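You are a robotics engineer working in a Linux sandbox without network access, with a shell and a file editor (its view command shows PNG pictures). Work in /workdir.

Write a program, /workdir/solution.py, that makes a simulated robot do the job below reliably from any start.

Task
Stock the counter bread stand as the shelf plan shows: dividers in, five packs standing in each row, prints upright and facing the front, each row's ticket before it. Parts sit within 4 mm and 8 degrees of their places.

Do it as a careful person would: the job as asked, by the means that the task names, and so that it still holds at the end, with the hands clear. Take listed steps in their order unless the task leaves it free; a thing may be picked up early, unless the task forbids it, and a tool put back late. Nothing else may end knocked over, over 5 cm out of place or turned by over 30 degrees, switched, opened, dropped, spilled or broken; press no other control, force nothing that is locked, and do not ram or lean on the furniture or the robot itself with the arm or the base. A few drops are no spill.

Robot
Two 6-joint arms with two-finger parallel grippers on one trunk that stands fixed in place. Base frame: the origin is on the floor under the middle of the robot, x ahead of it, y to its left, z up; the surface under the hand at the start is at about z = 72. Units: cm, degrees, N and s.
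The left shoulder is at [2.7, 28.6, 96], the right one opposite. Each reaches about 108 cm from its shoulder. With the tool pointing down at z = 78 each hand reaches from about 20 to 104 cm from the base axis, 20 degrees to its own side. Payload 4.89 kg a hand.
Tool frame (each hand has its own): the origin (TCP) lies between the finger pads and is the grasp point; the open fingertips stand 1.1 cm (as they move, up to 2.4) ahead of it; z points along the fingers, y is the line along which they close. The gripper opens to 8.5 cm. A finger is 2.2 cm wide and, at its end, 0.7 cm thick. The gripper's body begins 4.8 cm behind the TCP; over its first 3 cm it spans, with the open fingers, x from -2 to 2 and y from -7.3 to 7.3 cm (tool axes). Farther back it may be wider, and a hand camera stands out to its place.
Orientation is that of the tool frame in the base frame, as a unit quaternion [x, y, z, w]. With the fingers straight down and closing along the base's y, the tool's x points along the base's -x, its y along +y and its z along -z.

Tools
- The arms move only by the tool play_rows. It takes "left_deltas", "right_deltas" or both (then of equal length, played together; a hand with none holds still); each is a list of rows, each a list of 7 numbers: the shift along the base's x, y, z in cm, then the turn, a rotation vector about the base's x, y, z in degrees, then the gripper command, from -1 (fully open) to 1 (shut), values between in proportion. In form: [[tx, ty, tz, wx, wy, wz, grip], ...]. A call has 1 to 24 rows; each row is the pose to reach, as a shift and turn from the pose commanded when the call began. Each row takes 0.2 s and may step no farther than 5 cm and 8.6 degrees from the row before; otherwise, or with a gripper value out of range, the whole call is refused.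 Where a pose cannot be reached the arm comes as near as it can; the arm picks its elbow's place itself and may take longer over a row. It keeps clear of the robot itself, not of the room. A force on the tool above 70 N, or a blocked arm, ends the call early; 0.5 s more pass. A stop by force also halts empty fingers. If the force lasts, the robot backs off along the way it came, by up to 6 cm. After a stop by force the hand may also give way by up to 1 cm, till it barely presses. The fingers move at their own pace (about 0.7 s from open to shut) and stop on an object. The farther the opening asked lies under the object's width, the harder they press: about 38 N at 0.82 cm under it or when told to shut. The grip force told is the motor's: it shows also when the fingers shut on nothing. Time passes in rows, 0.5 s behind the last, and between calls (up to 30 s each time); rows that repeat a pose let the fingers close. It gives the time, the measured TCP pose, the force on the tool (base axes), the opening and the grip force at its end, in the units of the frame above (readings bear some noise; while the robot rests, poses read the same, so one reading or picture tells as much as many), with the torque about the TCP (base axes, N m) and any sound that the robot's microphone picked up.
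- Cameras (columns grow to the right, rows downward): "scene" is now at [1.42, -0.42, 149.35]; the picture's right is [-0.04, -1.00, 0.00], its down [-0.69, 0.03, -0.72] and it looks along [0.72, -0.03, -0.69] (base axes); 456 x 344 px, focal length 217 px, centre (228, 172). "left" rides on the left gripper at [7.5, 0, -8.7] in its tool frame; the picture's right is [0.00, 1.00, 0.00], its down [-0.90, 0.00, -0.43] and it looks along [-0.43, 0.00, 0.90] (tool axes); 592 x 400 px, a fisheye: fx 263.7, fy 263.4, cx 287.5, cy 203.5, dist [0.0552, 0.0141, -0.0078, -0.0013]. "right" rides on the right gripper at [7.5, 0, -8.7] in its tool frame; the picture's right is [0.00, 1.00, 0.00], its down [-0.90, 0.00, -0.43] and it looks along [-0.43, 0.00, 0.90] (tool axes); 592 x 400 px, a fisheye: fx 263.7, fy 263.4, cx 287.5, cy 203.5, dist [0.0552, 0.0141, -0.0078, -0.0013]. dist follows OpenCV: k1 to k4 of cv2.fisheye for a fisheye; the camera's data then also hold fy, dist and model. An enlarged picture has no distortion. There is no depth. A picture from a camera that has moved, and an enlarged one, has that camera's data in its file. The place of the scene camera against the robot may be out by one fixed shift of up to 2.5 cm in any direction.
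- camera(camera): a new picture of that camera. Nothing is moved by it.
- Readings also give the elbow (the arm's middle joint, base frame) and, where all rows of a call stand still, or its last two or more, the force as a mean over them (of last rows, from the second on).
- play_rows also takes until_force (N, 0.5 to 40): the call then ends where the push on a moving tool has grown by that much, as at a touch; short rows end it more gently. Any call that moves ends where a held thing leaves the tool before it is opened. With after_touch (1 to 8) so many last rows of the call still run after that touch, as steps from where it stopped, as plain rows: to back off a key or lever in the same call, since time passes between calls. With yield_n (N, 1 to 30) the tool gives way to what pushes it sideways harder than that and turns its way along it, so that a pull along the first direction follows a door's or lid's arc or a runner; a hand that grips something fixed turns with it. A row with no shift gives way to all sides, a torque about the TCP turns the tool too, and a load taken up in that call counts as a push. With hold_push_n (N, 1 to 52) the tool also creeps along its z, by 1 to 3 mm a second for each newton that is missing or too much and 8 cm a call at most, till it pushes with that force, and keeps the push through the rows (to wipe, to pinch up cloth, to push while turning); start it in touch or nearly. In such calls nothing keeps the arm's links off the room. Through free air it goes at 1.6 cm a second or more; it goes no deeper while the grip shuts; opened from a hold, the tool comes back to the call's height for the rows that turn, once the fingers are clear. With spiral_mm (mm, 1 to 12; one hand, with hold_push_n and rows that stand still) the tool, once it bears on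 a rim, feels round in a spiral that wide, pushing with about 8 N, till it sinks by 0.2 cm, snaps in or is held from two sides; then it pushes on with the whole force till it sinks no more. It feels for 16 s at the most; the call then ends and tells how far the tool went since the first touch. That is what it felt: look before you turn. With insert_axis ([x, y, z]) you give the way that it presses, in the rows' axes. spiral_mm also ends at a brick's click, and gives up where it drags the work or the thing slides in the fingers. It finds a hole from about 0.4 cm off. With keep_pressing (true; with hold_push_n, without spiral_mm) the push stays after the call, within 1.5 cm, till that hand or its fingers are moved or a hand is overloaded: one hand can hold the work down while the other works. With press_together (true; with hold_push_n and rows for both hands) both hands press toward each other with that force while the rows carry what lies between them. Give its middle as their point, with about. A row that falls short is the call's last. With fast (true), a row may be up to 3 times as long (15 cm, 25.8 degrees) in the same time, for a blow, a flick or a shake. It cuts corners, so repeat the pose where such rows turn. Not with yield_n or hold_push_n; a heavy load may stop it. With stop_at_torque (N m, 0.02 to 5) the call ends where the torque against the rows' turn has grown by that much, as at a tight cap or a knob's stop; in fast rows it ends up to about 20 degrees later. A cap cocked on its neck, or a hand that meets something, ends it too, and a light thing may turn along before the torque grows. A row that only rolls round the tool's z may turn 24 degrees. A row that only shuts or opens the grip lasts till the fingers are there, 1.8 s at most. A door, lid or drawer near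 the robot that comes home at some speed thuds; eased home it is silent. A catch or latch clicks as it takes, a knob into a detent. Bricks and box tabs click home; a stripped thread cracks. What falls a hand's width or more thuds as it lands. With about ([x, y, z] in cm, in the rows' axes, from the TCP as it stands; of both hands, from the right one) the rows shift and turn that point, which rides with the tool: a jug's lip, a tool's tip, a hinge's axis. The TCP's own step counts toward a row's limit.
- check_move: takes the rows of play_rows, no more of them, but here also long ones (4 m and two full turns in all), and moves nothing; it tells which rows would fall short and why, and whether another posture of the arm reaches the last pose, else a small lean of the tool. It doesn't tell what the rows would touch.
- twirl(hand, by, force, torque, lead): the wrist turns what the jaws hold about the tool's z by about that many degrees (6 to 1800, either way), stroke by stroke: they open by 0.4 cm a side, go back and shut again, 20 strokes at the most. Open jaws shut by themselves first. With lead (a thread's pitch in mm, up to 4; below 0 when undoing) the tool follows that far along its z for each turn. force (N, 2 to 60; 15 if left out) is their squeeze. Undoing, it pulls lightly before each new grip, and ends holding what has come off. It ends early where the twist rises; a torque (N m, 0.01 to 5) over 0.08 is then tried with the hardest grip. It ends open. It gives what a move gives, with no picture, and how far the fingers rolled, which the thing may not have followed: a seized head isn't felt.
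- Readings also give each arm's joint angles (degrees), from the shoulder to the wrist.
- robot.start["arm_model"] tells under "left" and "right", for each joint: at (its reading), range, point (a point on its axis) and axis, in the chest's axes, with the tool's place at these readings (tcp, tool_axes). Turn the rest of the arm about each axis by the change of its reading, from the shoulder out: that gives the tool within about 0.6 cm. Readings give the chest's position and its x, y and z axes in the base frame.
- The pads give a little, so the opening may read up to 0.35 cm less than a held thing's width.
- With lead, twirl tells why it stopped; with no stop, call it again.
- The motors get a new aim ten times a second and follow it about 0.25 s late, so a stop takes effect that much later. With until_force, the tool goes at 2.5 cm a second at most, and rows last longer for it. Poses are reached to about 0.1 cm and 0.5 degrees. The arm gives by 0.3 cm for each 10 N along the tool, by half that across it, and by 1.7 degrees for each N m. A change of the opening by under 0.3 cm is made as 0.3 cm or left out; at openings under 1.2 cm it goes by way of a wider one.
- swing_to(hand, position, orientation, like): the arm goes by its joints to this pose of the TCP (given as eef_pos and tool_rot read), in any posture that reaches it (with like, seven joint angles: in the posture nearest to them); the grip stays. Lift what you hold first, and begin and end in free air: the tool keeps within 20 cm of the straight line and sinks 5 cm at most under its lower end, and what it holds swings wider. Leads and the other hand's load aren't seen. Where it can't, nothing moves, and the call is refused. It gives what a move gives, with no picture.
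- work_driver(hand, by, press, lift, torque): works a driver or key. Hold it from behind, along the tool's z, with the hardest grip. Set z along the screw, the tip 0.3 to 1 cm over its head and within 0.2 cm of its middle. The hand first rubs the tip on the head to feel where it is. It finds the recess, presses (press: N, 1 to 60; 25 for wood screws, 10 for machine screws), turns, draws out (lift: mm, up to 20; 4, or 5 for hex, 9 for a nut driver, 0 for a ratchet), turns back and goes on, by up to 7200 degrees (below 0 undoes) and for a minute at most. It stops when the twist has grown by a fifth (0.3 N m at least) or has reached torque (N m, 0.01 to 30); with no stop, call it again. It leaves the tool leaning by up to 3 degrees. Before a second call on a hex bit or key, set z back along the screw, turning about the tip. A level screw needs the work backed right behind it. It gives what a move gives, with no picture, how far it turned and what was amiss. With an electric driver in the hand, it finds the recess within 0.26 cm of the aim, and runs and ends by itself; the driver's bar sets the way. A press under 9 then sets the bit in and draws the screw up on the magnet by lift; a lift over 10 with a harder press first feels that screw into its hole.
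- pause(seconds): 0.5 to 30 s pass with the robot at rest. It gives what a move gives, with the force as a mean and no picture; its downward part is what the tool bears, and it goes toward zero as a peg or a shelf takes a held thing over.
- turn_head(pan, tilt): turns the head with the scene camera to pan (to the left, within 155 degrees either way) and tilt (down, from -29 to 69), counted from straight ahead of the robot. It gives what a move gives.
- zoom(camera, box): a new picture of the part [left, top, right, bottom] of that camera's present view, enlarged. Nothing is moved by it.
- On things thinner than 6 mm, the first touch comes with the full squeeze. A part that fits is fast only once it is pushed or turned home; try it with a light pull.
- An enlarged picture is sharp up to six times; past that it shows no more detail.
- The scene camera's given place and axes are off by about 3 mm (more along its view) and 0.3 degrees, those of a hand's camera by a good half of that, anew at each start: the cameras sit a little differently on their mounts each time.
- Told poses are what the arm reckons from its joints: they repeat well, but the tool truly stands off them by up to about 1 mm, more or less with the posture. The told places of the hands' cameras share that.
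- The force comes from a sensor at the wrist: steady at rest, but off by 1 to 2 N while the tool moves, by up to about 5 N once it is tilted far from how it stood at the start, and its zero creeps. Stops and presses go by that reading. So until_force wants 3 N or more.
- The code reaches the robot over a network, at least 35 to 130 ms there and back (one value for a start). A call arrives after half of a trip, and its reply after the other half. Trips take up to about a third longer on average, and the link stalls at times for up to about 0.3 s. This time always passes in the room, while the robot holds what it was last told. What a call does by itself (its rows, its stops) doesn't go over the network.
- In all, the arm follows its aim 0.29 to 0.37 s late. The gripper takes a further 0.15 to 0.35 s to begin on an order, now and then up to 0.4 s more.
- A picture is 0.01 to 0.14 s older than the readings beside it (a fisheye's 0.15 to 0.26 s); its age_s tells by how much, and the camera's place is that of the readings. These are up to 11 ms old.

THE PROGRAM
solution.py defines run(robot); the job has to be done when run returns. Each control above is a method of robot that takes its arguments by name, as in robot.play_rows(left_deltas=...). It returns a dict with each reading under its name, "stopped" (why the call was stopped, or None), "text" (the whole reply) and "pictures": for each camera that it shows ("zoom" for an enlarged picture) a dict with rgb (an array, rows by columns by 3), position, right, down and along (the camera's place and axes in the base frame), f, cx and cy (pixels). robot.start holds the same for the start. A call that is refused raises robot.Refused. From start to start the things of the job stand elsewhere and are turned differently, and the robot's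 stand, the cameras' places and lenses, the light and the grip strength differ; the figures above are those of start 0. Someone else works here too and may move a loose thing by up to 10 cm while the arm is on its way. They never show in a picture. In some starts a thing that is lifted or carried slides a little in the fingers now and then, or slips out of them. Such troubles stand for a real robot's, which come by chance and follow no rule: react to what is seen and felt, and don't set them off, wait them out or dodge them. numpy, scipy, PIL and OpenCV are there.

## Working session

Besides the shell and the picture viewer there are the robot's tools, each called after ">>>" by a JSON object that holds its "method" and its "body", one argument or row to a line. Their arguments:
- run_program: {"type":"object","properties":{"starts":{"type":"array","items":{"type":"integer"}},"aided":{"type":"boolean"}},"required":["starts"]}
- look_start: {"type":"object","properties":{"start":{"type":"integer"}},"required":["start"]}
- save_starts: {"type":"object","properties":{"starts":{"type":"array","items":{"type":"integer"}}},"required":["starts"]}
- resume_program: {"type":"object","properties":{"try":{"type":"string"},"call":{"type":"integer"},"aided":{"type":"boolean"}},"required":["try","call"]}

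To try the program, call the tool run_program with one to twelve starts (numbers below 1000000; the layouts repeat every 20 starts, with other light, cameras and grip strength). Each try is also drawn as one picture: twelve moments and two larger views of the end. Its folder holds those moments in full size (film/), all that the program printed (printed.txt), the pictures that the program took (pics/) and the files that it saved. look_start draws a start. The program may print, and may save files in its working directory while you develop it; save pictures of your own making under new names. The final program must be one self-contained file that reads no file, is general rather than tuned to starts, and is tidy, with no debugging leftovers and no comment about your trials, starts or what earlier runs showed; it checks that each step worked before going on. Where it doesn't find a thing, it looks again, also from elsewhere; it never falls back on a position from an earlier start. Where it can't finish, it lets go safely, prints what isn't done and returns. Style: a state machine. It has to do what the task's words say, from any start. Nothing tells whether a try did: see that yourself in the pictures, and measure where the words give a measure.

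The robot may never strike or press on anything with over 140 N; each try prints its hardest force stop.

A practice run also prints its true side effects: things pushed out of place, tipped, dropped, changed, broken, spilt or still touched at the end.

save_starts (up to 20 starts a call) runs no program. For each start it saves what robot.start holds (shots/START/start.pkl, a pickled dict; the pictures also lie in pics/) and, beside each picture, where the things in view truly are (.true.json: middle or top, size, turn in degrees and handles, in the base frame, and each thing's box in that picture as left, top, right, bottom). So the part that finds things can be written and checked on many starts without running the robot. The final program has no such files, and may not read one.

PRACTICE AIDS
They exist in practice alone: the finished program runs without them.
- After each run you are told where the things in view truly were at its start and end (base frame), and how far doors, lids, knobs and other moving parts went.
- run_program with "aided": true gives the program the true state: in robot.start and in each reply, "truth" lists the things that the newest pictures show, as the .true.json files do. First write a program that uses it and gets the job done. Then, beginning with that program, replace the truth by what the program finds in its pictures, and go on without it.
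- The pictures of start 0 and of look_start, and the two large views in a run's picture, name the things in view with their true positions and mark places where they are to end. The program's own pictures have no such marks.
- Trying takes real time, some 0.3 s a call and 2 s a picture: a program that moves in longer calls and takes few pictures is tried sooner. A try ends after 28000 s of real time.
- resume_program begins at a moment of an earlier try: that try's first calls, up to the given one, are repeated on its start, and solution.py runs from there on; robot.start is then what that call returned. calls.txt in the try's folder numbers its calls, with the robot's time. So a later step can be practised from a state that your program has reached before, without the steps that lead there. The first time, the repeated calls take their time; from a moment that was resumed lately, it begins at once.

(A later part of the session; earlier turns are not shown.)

>>> {"method": "run_program", "body": {
  "starts": [12,7,9,14,3],
  "aided": true
}}

```text
start 12: the program ran to its end; ended at 742 s after 335 calls; force stops 0; side effects: none; picture: runs/042_start12/film.png
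truly, at the start (base frame, cm): counter bread stand middle [76.5, 1.0, 76.0], turned -90.0 degrees; row divider middle [71.3, -41.3, 75.3], turned -108.0 degrees; row divider middle [70.2, -44.8, 75.3], turned -108.0 degrees; fresh soft roll pack middle [58.0, -26.3, 75.7], turned -96.0 degrees; fresh soft roll pack middle [63.2, -26.9, 75.7], turned -96.0 degrees; fresh soft roll pack middle [68.4, -27.4, 75.7], turned -96.0 degrees; fresh soft roll pack middle [73.5, -27.9, 75.7], turned -96.0 degrees; fresh soft roll pack middle [78.6, -28.4, 75.7], turned -97.0 degrees; soft roll ticket middle [86.6, -42.1, 75.0], turned -96.0 degrees; fresh milk roll pack middle [65.0, 42.2, 75.7], turned -72.0 degrees; fresh milk roll pack middle [69.9, 43.8, 75.7], turned -72.0 degrees; fresh milk roll pack middle [74.9, 45.4, 75.7], turned -72.0 degrees; fresh milk roll pack middle [79.8, 47.1, 75.7], turned -72.0 degrees; fresh milk roll pack middle [84.6, 48.7, 75.7], turned -72.0 degrees; milk roll ticket middle [88.2, -27.0, 75.0], turned -96.0 degrees; fresh bean roll pack middle [68.9, 30.3, 75.7], turned -72.0 degrees
truly, at the end (base frame, cm): counter bread stand middle [76.5, 1.0, 76.0], turned -90.0 degrees; row divider middle [98.0, -13.8, 72.1], turned -173.0 degrees; row divider middle [78.4, 7.3, 76.9], turned -90.0 degrees; fresh soft roll pack middle [58.0, -26.3, 75.7], turned -96.0 degrees; fresh soft roll pack middle [63.2, -26.6, 75.7], turned -96.0 degrees; fresh soft roll pack middle [68.4, -27.3, 75.7], turned -96.0 degrees; fresh soft roll pack middle [73.5, -27.9, 75.7], turned -96.0 degrees; fresh soft roll pack middle [78.7, -28.2, 75.7], turned -97.0 degrees; soft roll ticket middle [86.6, -42.1, 75.0], turned -96.0 degrees; fresh milk roll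 pack middle [65.0, 42.2, 75.7], turned -72.0 degrees; fresh milk roll pack middle [69.9, 43.8, 75.7], turned -72.0 degrees; fresh milk roll pack middle [74.9, 45.4, 75.7], turned -72.0 degrees; fresh milk roll pack middle [79.8, 47.1, 75.7], turned -72.0 degrees; fresh milk roll pack middle [84.6, 48.7, 75.7], turned -72.0 degrees; milk roll ticket middle [88.2, -27.0, 75.0], turned -96.0 degrees; fresh bean roll pack middle [68.9, 30.3, 75.7], turned -72.0 degrees
Trouble: no hand can bring the divider to its place.
Not done: divider.

start 7: the program ran to its end; ended at 493 s after 229 calls; force stops 0; side effects: none; picture: runs/042_start7/film.png
truly, at the start (base frame, cm): counter bread stand middle [70.8, -8.8, 76.0], turned -93.0 degrees; row divider middle [68.4, -53.5, 75.3], turned -70.0 degrees; row divider middle [69.6, -56.9, 75.3], turned -70.0 degrees; fresh soft roll pack middle [59.9, -40.7, 75.7], turned -88.0 degrees; fresh soft roll pack middle [65.1, -40.4, 75.7], turned -87.0 degrees; fresh soft roll pack middle [70.3, -40.1, 75.7], turned -87.0 degrees; fresh soft roll pack middle [75.5, -39.9, 75.7], turned -88.0 degrees; fresh soft roll pack middle [80.6, -39.6, 75.7], turned -88.0 degrees; soft roll ticket middle [88.4, -49.8, 75.0], turned -86.0 degrees; fresh milk roll pack middle [64.6, 37.5, 75.7], turned -98.0 degrees; fresh milk roll pack middle [69.7, 36.8, 75.7], turned -98.0 degrees; fresh milk roll pack middle [74.9, 36.1, 75.7], turned -98.0 degrees; fresh milk roll pack middle [80.0, 35.4, 75.7], turned -98.0 degrees; fresh milk roll pack middle [85.1, 34.8, 75.7], turned -99.0 degrees; milk roll ticket middle [87.3, -34.6, 75.0], turned -86.0 degrees; fresh bean roll pack middle [62.9, 25.1, 75.7], turned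 -98.0 degrees
truly, at the end (base frame, cm): counter bread stand middle [70.8, -8.8, 76.0], turned -93.0 degrees; row divider middle [70.3, -31.0, 74.5], turned -85.0 degrees; row divider middle [73.0, -2.7, 76.9], turned -93.0 degrees; fresh soft roll pack middle [59.9, -40.7, 75.7], turned -88.0 degrees; fresh soft roll pack middle [65.1, -40.4, 75.7], turned -87.0 degrees; fresh soft roll pack middle [70.3, -40.1, 75.7], turned -87.0 degrees; fresh soft roll pack middle [75.5, -39.9, 75.7], turned -88.0 degrees; fresh soft roll pack middle [80.6, -39.6, 75.7], turned -88.0 degrees; soft roll ticket middle [88.4, -49.8, 75.0], turned -86.0 degrees; fresh milk roll pack middle [64.6, 37.5, 75.7], turned -98.0 degrees; fresh milk roll pack middle [69.7, 36.8, 75.7], turned -98.0 degrees; fresh milk roll pack middle [74.9, 36.1, 75.7], turned -98.0 degrees; fresh milk roll pack middle [80.0, 35.4, 75.7], turned -98.0 degrees; fresh milk roll pack middle [85.1, 34.8, 75.7], turned -99.0 degrees; milk roll ticket middle [87.3, -34.6, 75.0], turned -86.0 degrees; fresh bean roll pack middle [62.9, 25.1, 75.7], turned -98.0 degrees
Trouble: a divider is not to be found.
Not done: divider.

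start 9: the program ran to its end; ended at 355 s after 146 calls; force stops 0; side effects: none; picture: runs/042_start9/film.png
truly, at the start (base frame, cm): counter bread stand middle [71.9, -9.7, 76.0], turned -97.0 degrees; row divider middle [64.6, -49.4, 75.3], turned -100.0 degrees; row divider middle [63.9, -52.9, 75.3], turned -100.0 degrees; fresh soft roll pack middle [52.5, -39.0, 75.7], turned -91.0 degrees; fresh soft roll pack middle [57.7, -39.1, 75.7], turned -91.0 degrees; fresh soft roll pack middle [62.9, -39.2, 75.7], turned -91.0 degrees; fresh soft roll pack middle [68.1, -39.2, 75.7], turned -91.0 degrees; fresh soft roll pack middle [73.2, -39.3, 75.7], turned -92.0 degrees; soft roll ticket middle [92.3, -51.2, 75.0], turned -71.0 degrees; fresh milk roll pack middle [63.7, 32.5, 75.7], turned -81.0 degrees; fresh milk roll pack middle [68.8, 33.3, 75.7], turned -81.0 degrees; fresh milk roll pack middle [73.9, 34.1, 75.7], turned -81.0 degrees; fresh milk roll pack middle [79.1, 34.9, 75.7], turned -81.0 degrees; fresh milk roll pack middle [84.1, 35.8, 75.7], turned -82.0 degrees; milk roll ticket middle [87.3, -36.9, 75.0], turned -71.0 degrees; fresh bean roll pack middle [65.6, 20.1, 75.7], turned -81.0 degrees
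truly, at the end (base frame, cm): counter bread stand middle [71.9, -9.7, 76.0], turned -97.0 degrees; row divider middle [74.6, -3.8, 76.9], turned -97.0 degrees; row divider middle [73.0, -16.2, 76.9], turned 83.0 degrees; fresh soft roll pack middle [52.5, -39.0, 75.7], turned -91.0 degrees; fresh soft roll pack middle [57.7, -39.1, 75.7], turned -91.0 degrees; fresh soft roll pack middle [63.0, -39.4, 75.6], turned -92.0 degrees; fresh soft roll pack middle [68.1, -39.2, 75.7], turned -90.0 degrees; fresh soft roll pack middle [73.2, -39.3, 75.7], turned -92.0 degrees; soft roll ticket middle [92.3, -51.2, 75.0], turned -71.0 degrees; fresh milk roll pack middle [63.7, 32.5, 75.7], turned -81.0 degrees; fresh milk roll pack middle [68.8, 33.3, 75.7], turned -81.0 degrees; fresh milk roll pack middle [73.9, 34.1, 75.7], turned -81.0 degrees; fresh milk roll pack middle [79.1, 34.9, 75.7], turned -81.0 degrees; fresh milk roll pack middle [84.1, 35.8, 75.7], turned -82.0 degrees; milk roll ticket middle [87.3, -36.9, 75.0], turned -71.0 degrees; fresh bean roll pack middle [65.6, 20.1, 75.7], turned -81.0 degrees
The stand is stocked.

start 14: the program ran to its end; ended at 385 s after 155 calls; force stops 0; side effects: none; picture: runs/042_start14/film.png
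truly, at the start (base frame, cm): counter bread stand middle [72.4, 1.0, 76.0], turned -95.0 degrees; row divider middle [73.6, -42.6, 75.3], turned -73.0 degrees; row divider middle [74.6, -46.0, 75.3], turned -73.0 degrees; fresh soft roll pack middle [60.9, -29.9, 75.7], turned -91.0 degrees; fresh soft roll pack middle [66.1, -29.9, 75.7], turned -91.0 degrees; fresh soft roll pack middle [71.3, -29.9, 75.7], turned -91.0 degrees; fresh soft roll pack middle [76.5, -29.9, 75.7], turned -91.0 degrees; fresh soft roll pack middle [81.6, -29.9, 75.7], turned -91.0 degrees; soft roll ticket middle [96.0, -43.8, 75.0], turned -99.0 degrees; fresh milk roll pack middle [74.5, 47.5, 75.7], turned -108.0 degrees; fresh milk roll pack middle [79.4, 46.0, 75.7], turned -108.0 degrees; fresh milk roll pack middle [84.4, 44.4, 75.7], turned -108.0 degrees; fresh milk roll pack middle [89.4, 42.8, 75.7], turned -108.0 degrees; fresh milk roll pack middle [94.2, 41.3, 75.7], turned -108.0 degrees; milk roll ticket middle [98.5, -28.8, 75.0], turned -99.0 degrees; fresh bean roll pack middle [70.7, 35.6, 75.7], turned -108.0 degrees
truly, at the end (base frame, cm): counter bread stand middle [72.4, 1.0, 76.0], turned -95.0 degrees; row divider middle [74.9, 7.1, 76.9], turned 85.0 degrees; row divider middle [73.8, -5.5, 76.9], turned -95.0 degrees; fresh soft roll pack middle [60.9, -29.9, 75.7], turned -91.0 degrees; fresh soft roll pack middle [66.1, -29.9, 75.7], turned -91.0 degrees; fresh soft roll pack middle [71.3, -29.9, 75.7], turned -91.0 degrees; fresh soft roll pack middle [76.5, -29.9, 75.7], turned -91.0 degrees; fresh soft roll pack middle [81.6, -29.9, 75.7], turned -91.0 degrees; soft roll ticket middle [96.0, -43.8, 75.0], turned -99.0 degrees; fresh milk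 roll pack middle [74.5, 47.5, 75.7], turned -108.0 degrees; fresh milk roll pack middle [79.4, 46.0, 75.7], turned -108.0 degrees; fresh milk roll pack middle [84.4, 44.4, 75.7], turned -108.0 degrees; fresh milk roll pack middle [89.4, 42.8, 75.7], turned -108.0 degrees; fresh milk roll pack middle [94.2, 41.3, 75.7], turned -108.0 degrees; milk roll ticket middle [98.5, -28.8, 75.0], turned -99.0 degrees; fresh bean roll pack middle [70.7, 35.6, 75.7], turned -108.0 degrees
The stand is stocked.

start 3: the program ran to its end; ended at 694 s after 301 calls; force stops 0; side effects: none; picture: runs/042_start3/film.png
truly, at the start (base frame, cm): counter bread stand middle [82.2, 1.1, 76.0], turned 170.0 degrees; row divider middle [79.6, -39.9, 75.3], turned -81.0 degrees; row divider middle [80.1, -43.4, 75.3], turned -81.0 degrees; fresh soft roll pack middle [67.1, -25.4, 75.7], turned -87.0 degrees; fresh soft roll pack middle [72.3, -25.1, 75.7], turned -87.0 degrees; fresh soft roll pack middle [77.4, -24.8, 75.7], turned -87.0 degrees; fresh soft roll pack middle [82.6, -24.4, 75.7], turned -87.0 degrees; fresh soft roll pack middle [87.7, -24.1, 75.7], turned -87.0 degrees; soft roll ticket middle [98.0, -35.5, 75.0], turned -123.0 degrees; fresh milk roll pack middle [73.0, 43.0, 75.7], turned -91.0 degrees; fresh milk roll pack middle [78.2, 42.9, 75.7], turned -92.0 degrees; fresh milk roll pack middle [83.4, 42.8, 75.7], turned -91.0 degrees; fresh milk roll pack middle [88.6, 42.7, 75.7], turned -91.0 degrees; fresh milk roll pack middle [93.7, 42.6, 75.7], turned -92.0 degrees; milk roll ticket middle [106.3, -22.7, 75.0], turned -123.0 degrees; fresh bean roll pack middle [72.7, 30.5, 75.7], turned -91.0 degrees
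truly, at the end (base frame, cm): counter bread stand middle [82.2, 1.1, 76.0], turned 170.0 degrees; row divider middle [75.6, 0.3, 76.9], turned -10.0 degrees; row divider middle [88.1, -1.9, 76.9], turned 170.0 degrees; fresh soft roll pack middle [77.0, -17.5, 75.6], turned -101.0 degrees; fresh soft roll pack middle [82.1, -18.5, 75.7], turned -101.0 degrees; fresh soft roll pack middle [87.2, -19.3, 75.6], turned -101.0 degrees; fresh soft roll pack middle [92.3, -20.3, 75.7], turned -101.0 degrees; fresh soft roll pack middle [97.2, -21.2, 75.7], turned -101.0 degrees; soft roll ticket middle [98.0, -35.5, 75.0], turned -123.0 degrees; fresh milk roll pack middle [73.0, 43.0, 75.7], turned -91.0 degrees; fresh milk roll pack middle [78.2, 42.9, 75.7], turned -92.0 degrees; fresh milk roll pack middle [83.4, 42.8, 75.7], turned -91.0 degrees; fresh milk roll pack middle [88.6, 42.7, 75.7], turned -91.0 degrees; fresh milk roll pack middle [93.7, 42.6, 75.7], turned -92.0 degrees; milk roll ticket middle [106.3, -22.7, 75.0], turned -123.0 degrees; fresh bean roll pack middle [72.7, 30.5, 75.7], turned -91.0 degrees
The stand is stocked.
```

```bash
cd /workdir/dev; python k.py '042*' | sed -E 's/<(seize|sag|wall)[^>]*>//g; s/ (carry|align|grasp|perch|insert)//g' | cut -c1-500
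```

```text
042_start12 find 
approach@34 <leg right 0 0.93 0.0 0> {v9 1.0 (-5,-42,3) r-0,-0 y-18 e0.1 t0}  <DROP 12.36> 
lost@44 trace {v12 53.1 (-3,-38,1) r73,-0 y175 e0.5 t90} {v15 49.9 (-3,-38,0) r85,-3 y-2 e0.2 t90} 
approach@57 <leg right 11 10.52 0.0 0.0>  
lost@65 trace {v18 59.3 (-3,-38,-0) r88,1 y-7 e0.2 t90} {v21 57.8 (-3,-38,0) r-4,-130 y177 e0.2 t90} 
approach@78 <leg right 11 10.48 0.0 0.0>  
lost@86 trace {v24 60.0 (-3,-38,0) r88,-5 y-1 e0.1 t90} {v27 59.3 (-3,-38,0) r-86,10 y-176 e0.2 t90} 
approach@99 <leg right 23 10.44 0.0 0.0>  trace {v30 63.1 (-3,-39,0) r89,-9 y180 e0.1 t90} 
approach@114 
approach@114 <leg right 0 0.95 0.0 0> {v31 1.0 (-6,-46,3) r-0,0 y-16 e0.1 t0}  {v32 0.8 (2,0,14) r0,0 y0 e0.2 t0}   verify {v33 1.0 (2,6,5) r-0,0 y0 e0.1 t0} tick_off find find {v45 62.4 (-3,-39,0) r64,76 y-110 e0.1 t90} 
approach@168 <leg right 19 10.47 0.0 0.0>  <DROP 79.82> 
lost@179 trace find {v52 25.9 (-2,-39,0) r-40,-103 y37} {v55 19.6 (-2,-39,0) r-9,129 y-15} {v58 26.8 (-2,-39,0) r85,-15 y12} {v61 27.3 (-2,-39,-0) r90,1 y-8} {v64 24.8 (-2,-39,-0) r86,-15 y-168} {v67 25.1 (-2,-39,0) r34,108 y30} {v70 22.5 (-2,-39,-0) r-39,104 y132} {v83 25.5 (-2,-39,0) r0,139 y-13} {v86 23.7 (-2,-39,0) r62,-80 y-83} {v89 20.6 (-16,-37,0) r-81,-12 y-18} {v92 19.0 (-18,-2,12) r-3,137 y-93} {v95 19.8 (-13,30,0) r85,10 y96} {v98 18.6 (-21,57,9) r54,67 y33} {v101 15.3 (12,65,3) r-30,
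approach@332 drag 
approach@332 drag 
approach@332 drag 
approach@332 give_up inspect finish END divider (21.5 -14.8 0.1 y-83 t90) (1.9 6.3 4.9 y0 t0)
042_start14 find 
approach@34 <leg right 0 0.5 0.0 0> {v9 1.0 (5,-43,3) r0,0 y22 e0.1 t0}  <DROP 31.84> 
lost@44 trace {v12 67.4 (3,-14,6) r62,-64 y80 e0.2 t92} 
approach@50 <leg right 14 10.17 0.0 0.0>  check_offer take_over  {v13 0.6 (2,0,14) r-0,-0 y0 e0.1 t180}   verify {v14 1.0 (2,6,5) r-0,0 y-0 e0.0 t180} tick_off find 
approach@89 <leg right 0 0.41 0.0 0> {v17 1.0 (7,-47,3) r-0,0 y22 e0.1 t0}  <THUD call> <DROP 10.76> 
lost@99 trace {v20 52.8 (10,-50,0) r-22,-117 y56 e0.2 t90} {v23 59.5 (10,-50,0) r81,-45 y-90 e0.2 t90} 
approach@112 <leg right 8 9.47 0.0 0.0>  check_offer take_over  {v24 0.6 (2,0,14) r0,0 y0 e0.2 t180}   verify {v25 1.0 (2,-6,5) r-0,0 y0 e0.0 t180} tick_off inspect finish END divider (2.0 6.3 4.9 y180 t180) (2.0 -6.4 4.9 y0 t180)
042_start3 find 
approach@34 <leg right 1 1.42 0.0 0> {v9 1.0 (41,4,3) r0,-0 y109 e0.3 t0}  <THUD call> <DROP 8.43> 
lost@44 trace {v12 66.0 (42,6,3) r1,-158 y107 e0.2 t57} {v15 67.5 (42,6,3) r56,1 y108 e0.1 t57} 
approach@57 <leg right 1 2.8 0.0 0.0> trace {v18 67.2 (41,6,3) r55,2 y106 e0.2 t58} 
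approach@69 <leg right 5 3.08 0.0 0.0> 
approach@71 <leg right 2 3.38 0.0 0.0> trace {v21 66.3 (40,5,3) r56,1 y104 e0.2 t58} 
approach@84 <leg right 1 4.8 0.0 0.0> trace {v24 66.9 (39,5,3) r-0,159 y-77 e0.2 t58} 
approach@95 <leg right 5 4.79 0.0 0.0>  {v25 0.7 (2,-0,14) r0,0 y1 e1.2 t2}   back_out show <shown 0 [ 0.93 -0. 0.1 0.01 0.47 -0.05]> {v27 0.7 (1,0,14) r-0,0 y-0 e1.9 t1}   back_out show <shown 0 [-1.8 0.01 0.07 -0.02 0.78 -0.1 ]> {v29 0.8 (2,-0,14) r-0,-0 y1 e0.2 t1}   back_out show <shown 0 [-0.02 0. 0.14 -0.01 0.31 -0.02]> {v31 0.9 (2,-0,14) r-0,0 y-0 e0.3 t1}  back_out show <shown 0 [-0.06 0.01 0.14 -0.02 -1.24 -0.08]> {v33 0.8 (2,-0,14) r0,-0 y1 e0.2 t1}  back_out show <shown 0 [-0.14 -0. 0
approach@241 <leg right 14 9.42 0.0 0.0>  <THUD call> <DROP 12.77> 
lost@250 trace {v50 54.2 (38,9,2) r75,44 y-72 e0.1 t83} {v53 67.6 (38,9,2) r52,-90 y-88 e0.2 t83} 
approach@264 <leg right 18 9.76 0.0 0.0>  check_offer take_over  {v54 0.8 (2,-0,14) r0,-0 y-0 e0.1 t0}   verify {v55 1.0 (2,-6,5) r0,0 y0 e0.1 t0} tick_off inspect finish END divider (1.9 -6.4 4.9 y180 t0) (1.9 6.3 4.9 y0 t0)
042_start7 find 
approach@36 <leg right 0 0.51 0.0 0> {v9 1.0 (0,-45,3) r-0,-0 y23 e0.1 t0}  <THUD call> <DROP 29.87> 
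lost@46 trace {v12 18.3 (-14,-13,5) r-25,32 y134} find 
approach@66 <leg right 0 0.54 0.0 0> {v16 1.0 (2,-48,3) r0,-0 y23 e0.1 t0}  {v17 0.8 (2,0,14) r-0,-0 y0 e0.1 t0}   verify {v18 1.0 (2,6,5) r-0,0 y0 e0.1 t0} tick_off find find {v26 18.0 (-14,-13,5) r-13,-144 y130} {v29 20.0 (-8,-42,0) r80,-8 y17} {v32 21.4 (-8,-42,0) r-10,-131 y-163} {v35 23.6 (-8,-42,0) r-8,-130 y-166} {v48 24.1 (-8,-42,0) r4,132 y11} {v51 18.2 (-12,-13,10) r-4,160 y84} {v54 20.2 (-8,21,5) r21,-132 y-15} {v57 19.3 (-12,21,0) r58,-84 y112} {v60 20.0 (-15,65,0) r-88,0 y-176} {v63
042_start9 find 
approach@34 <leg right 0 0.46 0.0 0> {v9 1.0 (-2,-40,3) r0,0 y-2 e0.0 t0}  <DROP 15.71> 
lost@44 trace {v12 48.4 (-0,-34,7) r-82,-43 y122 e0.1 t89} {v15 63.2 (-0,-34,7) r-87,16 y17 e0.2 t89} 
approach@57 <leg right 18 9.46 0.0 0.0>  check_offer take_over  {v16 0.7 (2,0,14) r0,0 y-0 e0.2 t1}   verify {v17 1.0 (2,6,5) r-0,-0 y0 e0.1 t0} tick_off 
approach@91 <leg right 0 0.37 0.0 0> {v18 1.0 (-2,-44,3) r-0,0 y-2 e0.1 t0}  <DROP 36.3> 
lost@102 trace {v21 64.1 (-1,-14,4) r-61,78 y94 e0.1 t90} 
approach@108 <leg left 10 10.08 0.0 0.0>  check_offer take_over  {v22 0.8 (2,0,14) r0,-0 y-0 e0.1 t179}   verify {v23 1.0 (2,-6,5) r0,0 y0 e0.1 t180} tick_off inspect finish END divider (2.0 6.2 4.9 y0 t0) (1.9 -6.3 4.9 y180 t180)
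```

```bash
cd /workdir/dev && ls && wc -l src/*.py && cat b.sh
```

```text
all.png
b.sh
bak
c.py
dump.py
e.sh
e1.py
e10.py
e11.py
e12.py
e13.py
e14.py
e15.py
e2.py
e3.py
e4.py
e5.py
e6.py
e7.py
e8.py
e9.py
ed.py
ends.py
f.sh
g.py
h.py
k.py
kin.py
lib0.py
m.png
mk.sh
mont.py
p.py
q.py
r.sh
s.py
src
summ.py
t1.py
t10.py
t11.py
t12.py
t13.py
t14.py
t15.py
t16.py
t17.py
t18.py
t19.py
t2.py
t20.py
t21.py
t22.py
t23.py
t24.py
t25.py
t26.py
t27.py
t28.py
t29.py
t3.py
t30.py
t31.py
t32.py
t33.py
t34.py
t35.py
t36.py
t37.py
t38.py
t39.py
t4.py
t40.py
t41.py
t42.py
t43.py
t44.py
t45.py
t46.py
t47.py
t48.py
t49.py
t5.py
t50.py
t51.py
t52.py
t53.py
t54.py
t55.py
t56.py
t57.py
t58.py
t59.py
t6.py
t60.py
t61.py
t62.py
t63.py
t64.py
t65.py
t66.py
t67.py
t68.py
t69.py
t7.py
t70.py
t71.py
t72.py
t73.py
t74.py
t75.py
t8.py
t80.py
t81.py
t82.py
t83.py
t84.py
t9.py
tri.py
v.py
w.py
x1.py
x2.py
x3.py
x4.py
x5.py
x6.py
x7.py
x8.py
x9.py
x_base.py
x_drop.py
z_log.py
    92 src/a_base.py
   153 src/b_shapes.py
   327 src/c_vision.py
   243 src/d_hand.py
   295 src/e_parts.py
    94 src/f_cameras.py
   773 src/g_job.py
  1977 total
#!/bin/bash
cd /workdir/dev
if [ "$1" = final ]; then cat src/*.py | grep -v '^ *note(' > ../solution.py; else cat src/*.py z_log.py "$@" > ../solution.py; fi
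python -m pyflakes ../solution.py 2>/dev/null; python -c "import ast;ast.parse(open('/workdir/solution.py').read())"; wc -l ../solution.py
```

```bash
cd /workdir/dev && cat src/e_parts.py
```

```text
# ---------------------------------------------------------------- the kinds of part

@dataclasses.dataclass(frozen=True, eq=False)
class Grip:
    """The tool's pose in the part's axes, the part's width there, and the openings before and in the hold."""

    pose: np.ndarray
    width: float
    ajar: float
    ask: float
    cost: float = 0.0
    soft: bool = False


def grip_pose(tip, width, yaw, tilt):
    """The tool coming from above with its fingertips at a point of the part, tilted in the plane of its pads."""
    return shift(*tip) @ turn(z=yaw) @ FINGERS_DOWN @ turn(y=tilt) @ shift(z=-tip_reach(width))


FINGERTIPS = [Grip(grip_pose((0, 0, 0), 0, yaw, tilt), 0.0, 0.0, 0.0) for yaw in (-90, 90) for tilt in (0, -25, 25)]


def distinct(fits, least, distance):
    """The poses of the fits that are good enough, without those that repeat a better one."""
    poses = []
    for pose, share in best_first(fits):
        if share >= least and all(apart(pose, other)[0] > distance for other in poses):
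            poses.append(pose)
    return poses


class Part:
    """What the kinds of part have in common. Each kind gives:

    half: half its size; shapes: its outlines as it stands; skin: its paints on all sides;
    grips: the ways to hold it for setting it down; edge_grips: the ways to take it up when it has fallen over;
    play_in_hand, play_in_seat: how far its pose may be off there;
    entry: its offset from the seat where it is still free; way_down: the offsets from there on, with their pace;
    push: the force that ends that way; probes: sideways shifts to try in turn if it catches;
    leeway: how much higher it may stop after each catch, which turns it in the fingers;
    let_go: by how much the fingers open from it; least_share, least_evidence: what it takes to count as seen;
    glance, stray_glance: how far off the vertical it is best seen as it stands, and when it has fallen."""

    symmetries = [np.eye(4)]
    glance, stray_glance, least_share, leeway = 13, 25, 0.3, 0.0

    def fit_in_hand(self, view, guess):
        return fit(self.shapes, [view], guess, self.play_in_hand, reaches=FAR, hinge=0.8)

    def box(self, pose, margin=0.0):
        return pose, -self.half - margin, self.half + margin

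    def body(self, pose):
        return filled(*self.box(pose))

    def cramped(self, pose, crowd):
        """How much of a crowd of points would be in the way of the fingers."""
        margin = 1.0 * (self.half > self.half.min())
        return count_inside(crowd, [self.box(pose, margin), self.box(pose, 3 * margin)])

    def right_way_up(self, pose, views):
        """The pose, or else one that looks nearly the same and fits the views better."""
        return pose

    def as_gripped(self, pose):
        """The pose that the part takes when the fingers close on it; what looks nearly upright or flat is so."""
        angles = roll_and_lean(pose)
        square = 90 * np.round(angles / 90)
        roll, lean = np.where(np.abs(angles - square) < (4, 10), square, angles)
        return levelled(pose) @ turn(x=roll) @ turn(y=lean)

    def as_set_down(self, seat):
        return seat

    def is_in(self, seat, pose):
        return any(near(seat @ symmetry, pose, 0.55, 8) for symmetry in self.symmetries)


def nose_down(angle, back, up):
    """A divider tipped forward about its lower back corner, and shifted."""
    return shift(10.85 + back, 0, up - 2.5) @ turn(y=-angle) @ shift(-10.85, 0, 2.5)


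class Divider(Part):
    name = "divider"
    half = np.array([10.85, 0.15, 2.5])
    shapes = [Shape("white edge", strip([(-10.8, 2.5), (10.8, 2.5)], -0.16, 0.16))]
    grips = [Grip(grip_pose((0, 0, abs(tilt) / 75 - 0.7), 0.3, yaw, tilt), 0.3, 2.5, 0.0)
             for yaw in (0, 180) for tilt in (0, -15, -30, -45)]
    edge_grips = [Grip(turn(x=side) @ turn(z=yaw) @ grip_pose((x, 0, -0.7), 5.0, 0, 0), 5.0, 6.4, 4.45, 2 * (x > 0))
                  for side in (-90, 90) for yaw in (0, 180) for x in (-9, -7.5, -6, 9)]
    skin, least_evidence, stray_glance = BlankSkin(half), 30, 16
    play_in_hand, play_in_seat = [0, 0.05, 0, 0, 0, 0.4], [0.2, 0.3, 0.1, 0, 0.5, 1]
    entry, push, let_go = nose_down(-5.8, -1, 9), 10, 1.2
    symmetries = [np.eye(4), turn(z=180)]
    perch = nose_down(-5.8, -1, 0)
    way_down = [(nose_down(5.5, 0, 2.9), 0.15), (nose_down(0, 0, 0.9), 0.2), (shift(z=-0.3), 0.15)]
    probes = [shift(y=y) @ turn(z=4 * y) for y in (0, 0.1, -0.1, 0.2, -0.2)]

    def slip(self, view, meant):
        """How far a view of its face shows it shifted and turned about the pads; not at all if it doesn't show."""
        guesses = [meant @ shift(z=-slid) @ turn(y=tipped) for slid in (0, 1.5) for tipped in range(-30, 31, 10)]
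        fits = [fit(self.skin.shapes, [view], guess, [1.5, 0, 1.5, 0, 10, 0], reaches=FAR) for guess in guesses]
        pose = best_first([Fit(meant, 0.5), *fits])[0].pose
        return untwist(shift(z=-1.5) @ inverse(meant) @ pose @ shift(z=1.5))

    def cramped(self, pose, crowd):
        """One free end is enough."""
        rooms = np.array([(1.5, 2.5, 4.3), (2.5, 2.5, 5.2)])
        return 4 * min(count_inside(crowd, [(pose @ shift(x), -room, room) for room in rooms]) for x in (-9, 9))

    def right_way_up(self, pose, views):
        return pose if pose[2, 2] > 0 else pose @ turn(x=180)

    def as_gripped(self, pose):
        return pose

    def clues(self, view):
        """Wood that is far from all print comes first."""
        prints = [spot for paint in (*COLOURS, "yellow") for spot in view.spots(paint, TABLE_Z + 4, 4)]
        return sorted(view.spots("wood", TABLE_Z + 2, 10),
                      key=lambda spot: -min([12, *(np.linalg.norm(spot - other) for other in prints)]))[:3]

    def sightings(self, view, expected=None):
        """Top edges that stand over a wooden rack."""
        gleam = (view.mask("white edge") > 0.5).astype(np.uint8)
        lines = cv2.HoughLinesP(gleam, 1, np.pi / 360, 50, minLineLength=60, maxLineGap=6)
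        fits = []
        for line in [] if lines is None else lines.reshape(-1, 2, 2):
            ends = view.onto(line, TABLE_Z + 5.8)
            if not (on_counter(ends).all() and view.shows(ends).any()):
                continue
            guess = frame((ends[1] - ends[0]) * np.sign(ends[1, 0] - ends[0, 0] + 1e-6), UP, ends.mean(0) - 2.5 * UP)
            along = np.arange(-16, 16, 0.25)
            beside = apply(guess, [[(x, y, -1.3) for x in along] for y in (-1.0, -0.6, 0.6, 1.0)])
            wooden = along[sample(view.mask("wood"), view.project(beside)).max(0) > 0.5]
            if len(wooden) > 24 and np.ptp(wooden) < 13:
                guess = guess @ shift(x=wooden.min() + 5)
                if not any(near(guess, found.pose, 0.6, 1) for found in fits):
                    fits.append(fit(self.shapes, [view], guess, [0.5, 1, 0, 0, 0, 4], reaches=(8, 5, 3)))
        poses = distinct([found for found in fits if self.overhangs(view, found.pose)], 0.4, 2.5)
        return sorted(poses, key=lambda pose: abs(pose[1, 3]) if expected is None else apart(pose, expected)[0])

    def overhangs(self, view, pose):
        """Whether the top edge also stands out from the bare counter, as no gap between two things does."""
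        lines = apply(pose, [[(x, y, 2.5) for x in np.arange(-10.5, 10.6, 0.25)] for y in (-0.6, 0, 0.6)])
        bare = sample(view.colour, view.project(lines)).min(axis=(0, 2)) > 0.5
        gleaming = sample(view.mask("white edge"), view.project(lines))[1] > 0.5
        return np.sum(bare & gleaming & view.shows(lines[1])) > 10


def askew(yaw, lean, up):
    """A pack turned and leant about its bottom, and lifted. Turned, it is shorter than its row is wide."""
    return shift(0, -yaw / 130, up - 3.3) @ turn(z=yaw) @ turn(y=lean) @ shift(z=3.3)


CARTON_PITCH = 5.17


class Pack(Part):
    half = np.array([1.75, 5.85, 3.3])
    grips = [Grip(grip_pose((0, 0, abs(tilt) / 70 - 0.2), 3.5, yaw, tilt), 3.48, 5.3, 3.31, cost, soft=True)
             for yaw, cost in ((-90, 0), (90, 1.5)) for tilt in (0, -9, 9, -17, 17, -24, 24, -31, 31)]
    edge_grips = [Grip(turn(y=side) @ grip_pose((0, y, -1.2), 6.9, yaw, tilt), 6.9, 8.2, 6.65, soft=True)
                  for side in (-90, 90) for y in (-1.3, 1.3) for yaw in (-90, 90) for tilt in (0, -20, 20)]
    least_share, least_evidence, leeway = 0.5, 18, 0.8
    play_in_hand, play_in_seat = [0.03, 0.06, 0.5, 0.8, 12, 0.5], [1.0, 0.4, 0.05, 1, 10, 5]
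    entry, push, let_go = askew(-20, -4, 7.2), 4, 0.55
    way_down = [(askew(-20, -4, 6.9), 0.4), (askew(-20, -7, 2.9), 0.45), (askew(0, -7, 1.2), 0.25),
                (askew(0, -7, 0.5), 0.35), (askew(0, -7, -0.2), 0.15)]
    probes = [shift(x, y) for x, y in ((0, 0), (-0.2, 0), (-0.3, -0.3), (-0.3, 0.3))]

    def __init__(self, colour):
        self.name, self.colour = f"{colour} pack", colour
        self.shapes = [Shape(colour, BAND), Shape((colour, "crust"), BAND, BUN)]
        self.skin = Skin(Shape(colour, BAND), Shape(f"{colour} seam", SEAMS), Shape("label", LABEL),
                         Shape(f"{colour} bun", uncovered(BUN, BAND + LABEL, 0.85)),
                         Shape("film", uncovered(FILM, BAND + LABEL, 0.7)))

    def fit_in_hand(self, view, guess):
        """One that has caught on something may have rolled between the pads."""
        guesses = [guess @ shift(z=0.8) @ turn(x=roll) @ shift(z=-0.8) for roll in (0, -20, 20)]
        rolled = best_first(fit(self.shapes, [view], each, [0.03, 0.3, 0.5, 6, 12, 0.5], reaches=FAR, hinge=0.8)
                            for each in guesses)[0]
        level = super().fit_in_hand(view, guess)
        return rolled if rolled.share > level.share + 0.12 else level

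    def clues(self, view):
        spots = view.spots(self.colour, TABLE_Z + 5.5, 8)
        return [np.mean([other for other in spots if np.linalg.norm(other - spot) < 16], axis=0) for spot in spots]

    def sightings(self, view, expected=None):
        """Standing packs; those with none in front of them come first."""
        def has_bun(pose):
            return view.painted("crust", apply(pose, [(-0.3, y, 1.2) for y in np.linspace(-2.5, 0.3, 8)])) > 0.5

        def found_from(guesses, radius, lean, yaw):
            return search(self.shapes, view, guesses, radius, [2, 2, 0.1, 0.5, lean, yaw], 20, has_bun)

        poses = [] if expected is None else distinct(found_from([expected], 1.5, 8, 5), 0.5, 3.0)
        if not poses:
            spots = view.spots(self.colour, TABLE_Z + 5.7, 4)
            guesses = headed_all_ways(spots, shift(0.8, -2.3, -2) @ turn(y=12), 20)
            poses = distinct(found_from(guesses, 2.5, 5, 15), 0.42, 3.0)
        column = [levelled(pose) @ shift(x=CARTON_PITCH * place) @ turn(y=lean)
                  for pose in poses[:1] for place in range(-4, 2) for lean in (15, 0, 30, -15)]
        poses = distinct(found_from(poses + column, 1.5, 8, 4), 0.5, 3.0)
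        return sorted(poses, key=lambda pose: sum((inverse(pose) @ other)[0, 3] < -1 for other in poses))

    def body(self, pose):
        points = super().body(np.eye(4))
        return apply(pose, points[np.sum(np.abs(points / self.half) ** 3, axis=1) < 1])

    def as_gripped(self, pose):
        """The fingers rock a leaning pack upright; one that has tipped far over they right only in part."""
        roll, lean = roll_and_lean(pose)
        if abs(lean) > 62:
            return super().as_gripped(pose)
        rolled = levelled(pose) @ turn(x=roll if abs(roll) > 4 else 0)
        if -12 < lean < 36:
            return rolled @ shift(x=np.interp(lean, (-12, 16, 36), (0.48, -0.63, -0.1)))
        return rolled @ turn(y=np.clip(0.75 * lean, -33, 33))

    def as_set_down(self, seat):
        """Upright on the place of its bottom, which leaves room for a finger behind it."""
        return levelled(seat) @ shift(x=-3.4 * np.sin(np.radians(roll_and_lean(seat)[1])))

    def is_in(self, seat, pose):
        """Whether it stands on its place, however it leans."""
        foot = untwist(inverse(self.as_set_down(seat)) @ self.as_set_down(pose))
        return bool(np.all(np.abs([*foot[:3], *roll_and_lean(pose), foot[5]]) < (1.1, 0.9, 0.6, 8, 38, 9)))


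class Ticket(Part):
    half = np.array([0.2, 2.8, 2.2])
    grips = ([Grip(grip_pose((0, 0, 0.3), 0.4, yaw, tilt), 0.4, 1.8, 0.0)
              for yaw in (-90, 90) for tilt in (0, -15, 15, -30, 30, 45)]
             + [Grip(grip_pose((0, 0, 1.0), 0, 0, tilt) @ shift(z=1.8), 5.6, 6.6, 5.3, 4)
                for tilt in (-15, -25, -35, -45)])
    edge_grips = ([Grip(turn(y=side * slant) @ grip_pose((0, 0, -0.7), 5.6, yaw, 0), 5.6, 6.8, 5.3)
                   for side in (-1, 1) for slant in (75, 90, 120) for yaw in (0, 180)]
                  + [Grip(turn(x=side * slant) @ grip_pose((0, 0, 1.65), 0.4, yaw, 0), 0.4, 1.8, 0.0)
                     for side in (-1, 1) for slant in (90, 135) for yaw in (-90, 90)])
    least_evidence = 7
    play_in_hand, play_in_seat = [0.05, 0.25, 1, 1, 1, 1], [0.2, 0.4, 0.4, 6, 5, 1.5]
    entry, push, let_go = shift(z=2.8), 6, 0.9
    way_down = [(shift(z=2.0), 0.2), (shift(z=-0.4), 0.15)]
    probes = [shift(x, y) for x, y in ((0, 0), (0, 0.2), (0, -0.2), (0.17, 0), (-0.17, 0))]
    glance = stray_glance = 38

    def __init__(self, colour):
        self.name, self.colour = f"{colour} ticket", colour
        self.shapes = [Shape((colour, "yellow"), cuboid((-0.2, -2.8, -1.1), self.half), points=4),
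                       Shape("yellow", plate(-2.58, 2.58, -1.1, 1.0, -0.2))]
        across = np.linspace(-2.8, 2.8, 9)
        edges = [cuboid((-0.2, y, z), (0.2, y + 1.4, z + 0.01)) for y in across[:-1:2] for z in (-2.2, 2.2)]
        self.skin = Skin(Shape(colour, *edges, tiles(across, np.linspace(-2.2, 2.2, 7), 0.2),
                               tiles(across, (1.05, 1.6, 2.2), -0.2), tiles(across, (-2.2, -1.6, -1.05), -0.2)),
                         Shape("yellow", tiles(0.92 * across, np.linspace(-1.05, 1.05, 4), -0.2)))

    def fit_in_hand(self, view, guess):
        """In the hand no holder hides its foot."""
        whole = Shape((self.colour, "yellow"), cuboid(-self.half, self.half), points=4)
        return fit([whole], [view], guess, self.play_in_hand, reaches=FAR, hinge=1.2)

    def right_way_up(self, pose, views):
        """Its top is where the pale lettering is."""
        view = min(views, key=lambda view: unit(apply(inverse(pose), view.eye))[0])
        lettering = [[(-0.2, y, z) for y in np.linspace(-1.2, 1.2, 13)] for z in (1.4, 1.6, 1.8)]

        def paleness(way):
            colour = sample(view.colour, view.project(apply(way, lettering)))
            return np.median(colour.min(2) / (colour.max(2) + 1))

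        return max((pose, pose @ turn(x=180)), key=paleness)

    def clues(self, view):
        return [pose[:3, 3] for pose in self.sightings(view)] + view.spots("yellow", TABLE_Z + 3, 10)

    def sightings(self, view, expected=None):
        """The ticket with its price in view, or from any side if it is where it was expected."""
        def along(pose, x, z):
            return apply(pose, [(x, y, z) for y in np.linspace(-2.3, 2.3, 12)])

        guesses = [] if expected is None else [expected @ turn(z=yaw) for yaw in (0, -12, 12)]
        fits = search(self.shapes, view, guesses, 1.5, [0.5, 0.5, 0.05, 0, 1.5, 4])
        if not distinct(fits, 0.5, 0):
            guesses = headed_all_ways(view.spots("yellow", TABLE_Z + 3, 4), np.eye(4), 15)
            guesses = [guess for guess in guesses if apply(inverse(guess), view.eye)[0] < -2]
            fits = [found for found in search(self.shapes, view, guesses, 2.5, [2, 2, 0.05, 0, 1, 10], tries=24)
                    if view.painted("yellow", along(found.pose, -0.2, 0.3)) > 0.3]
        fits = [found for found in fits if view.painted(self.colour, along(found.pose, -0.1, 2.1)) > 0.2]
        return distinct(fits, 0.5, 4.0)[:1]
```

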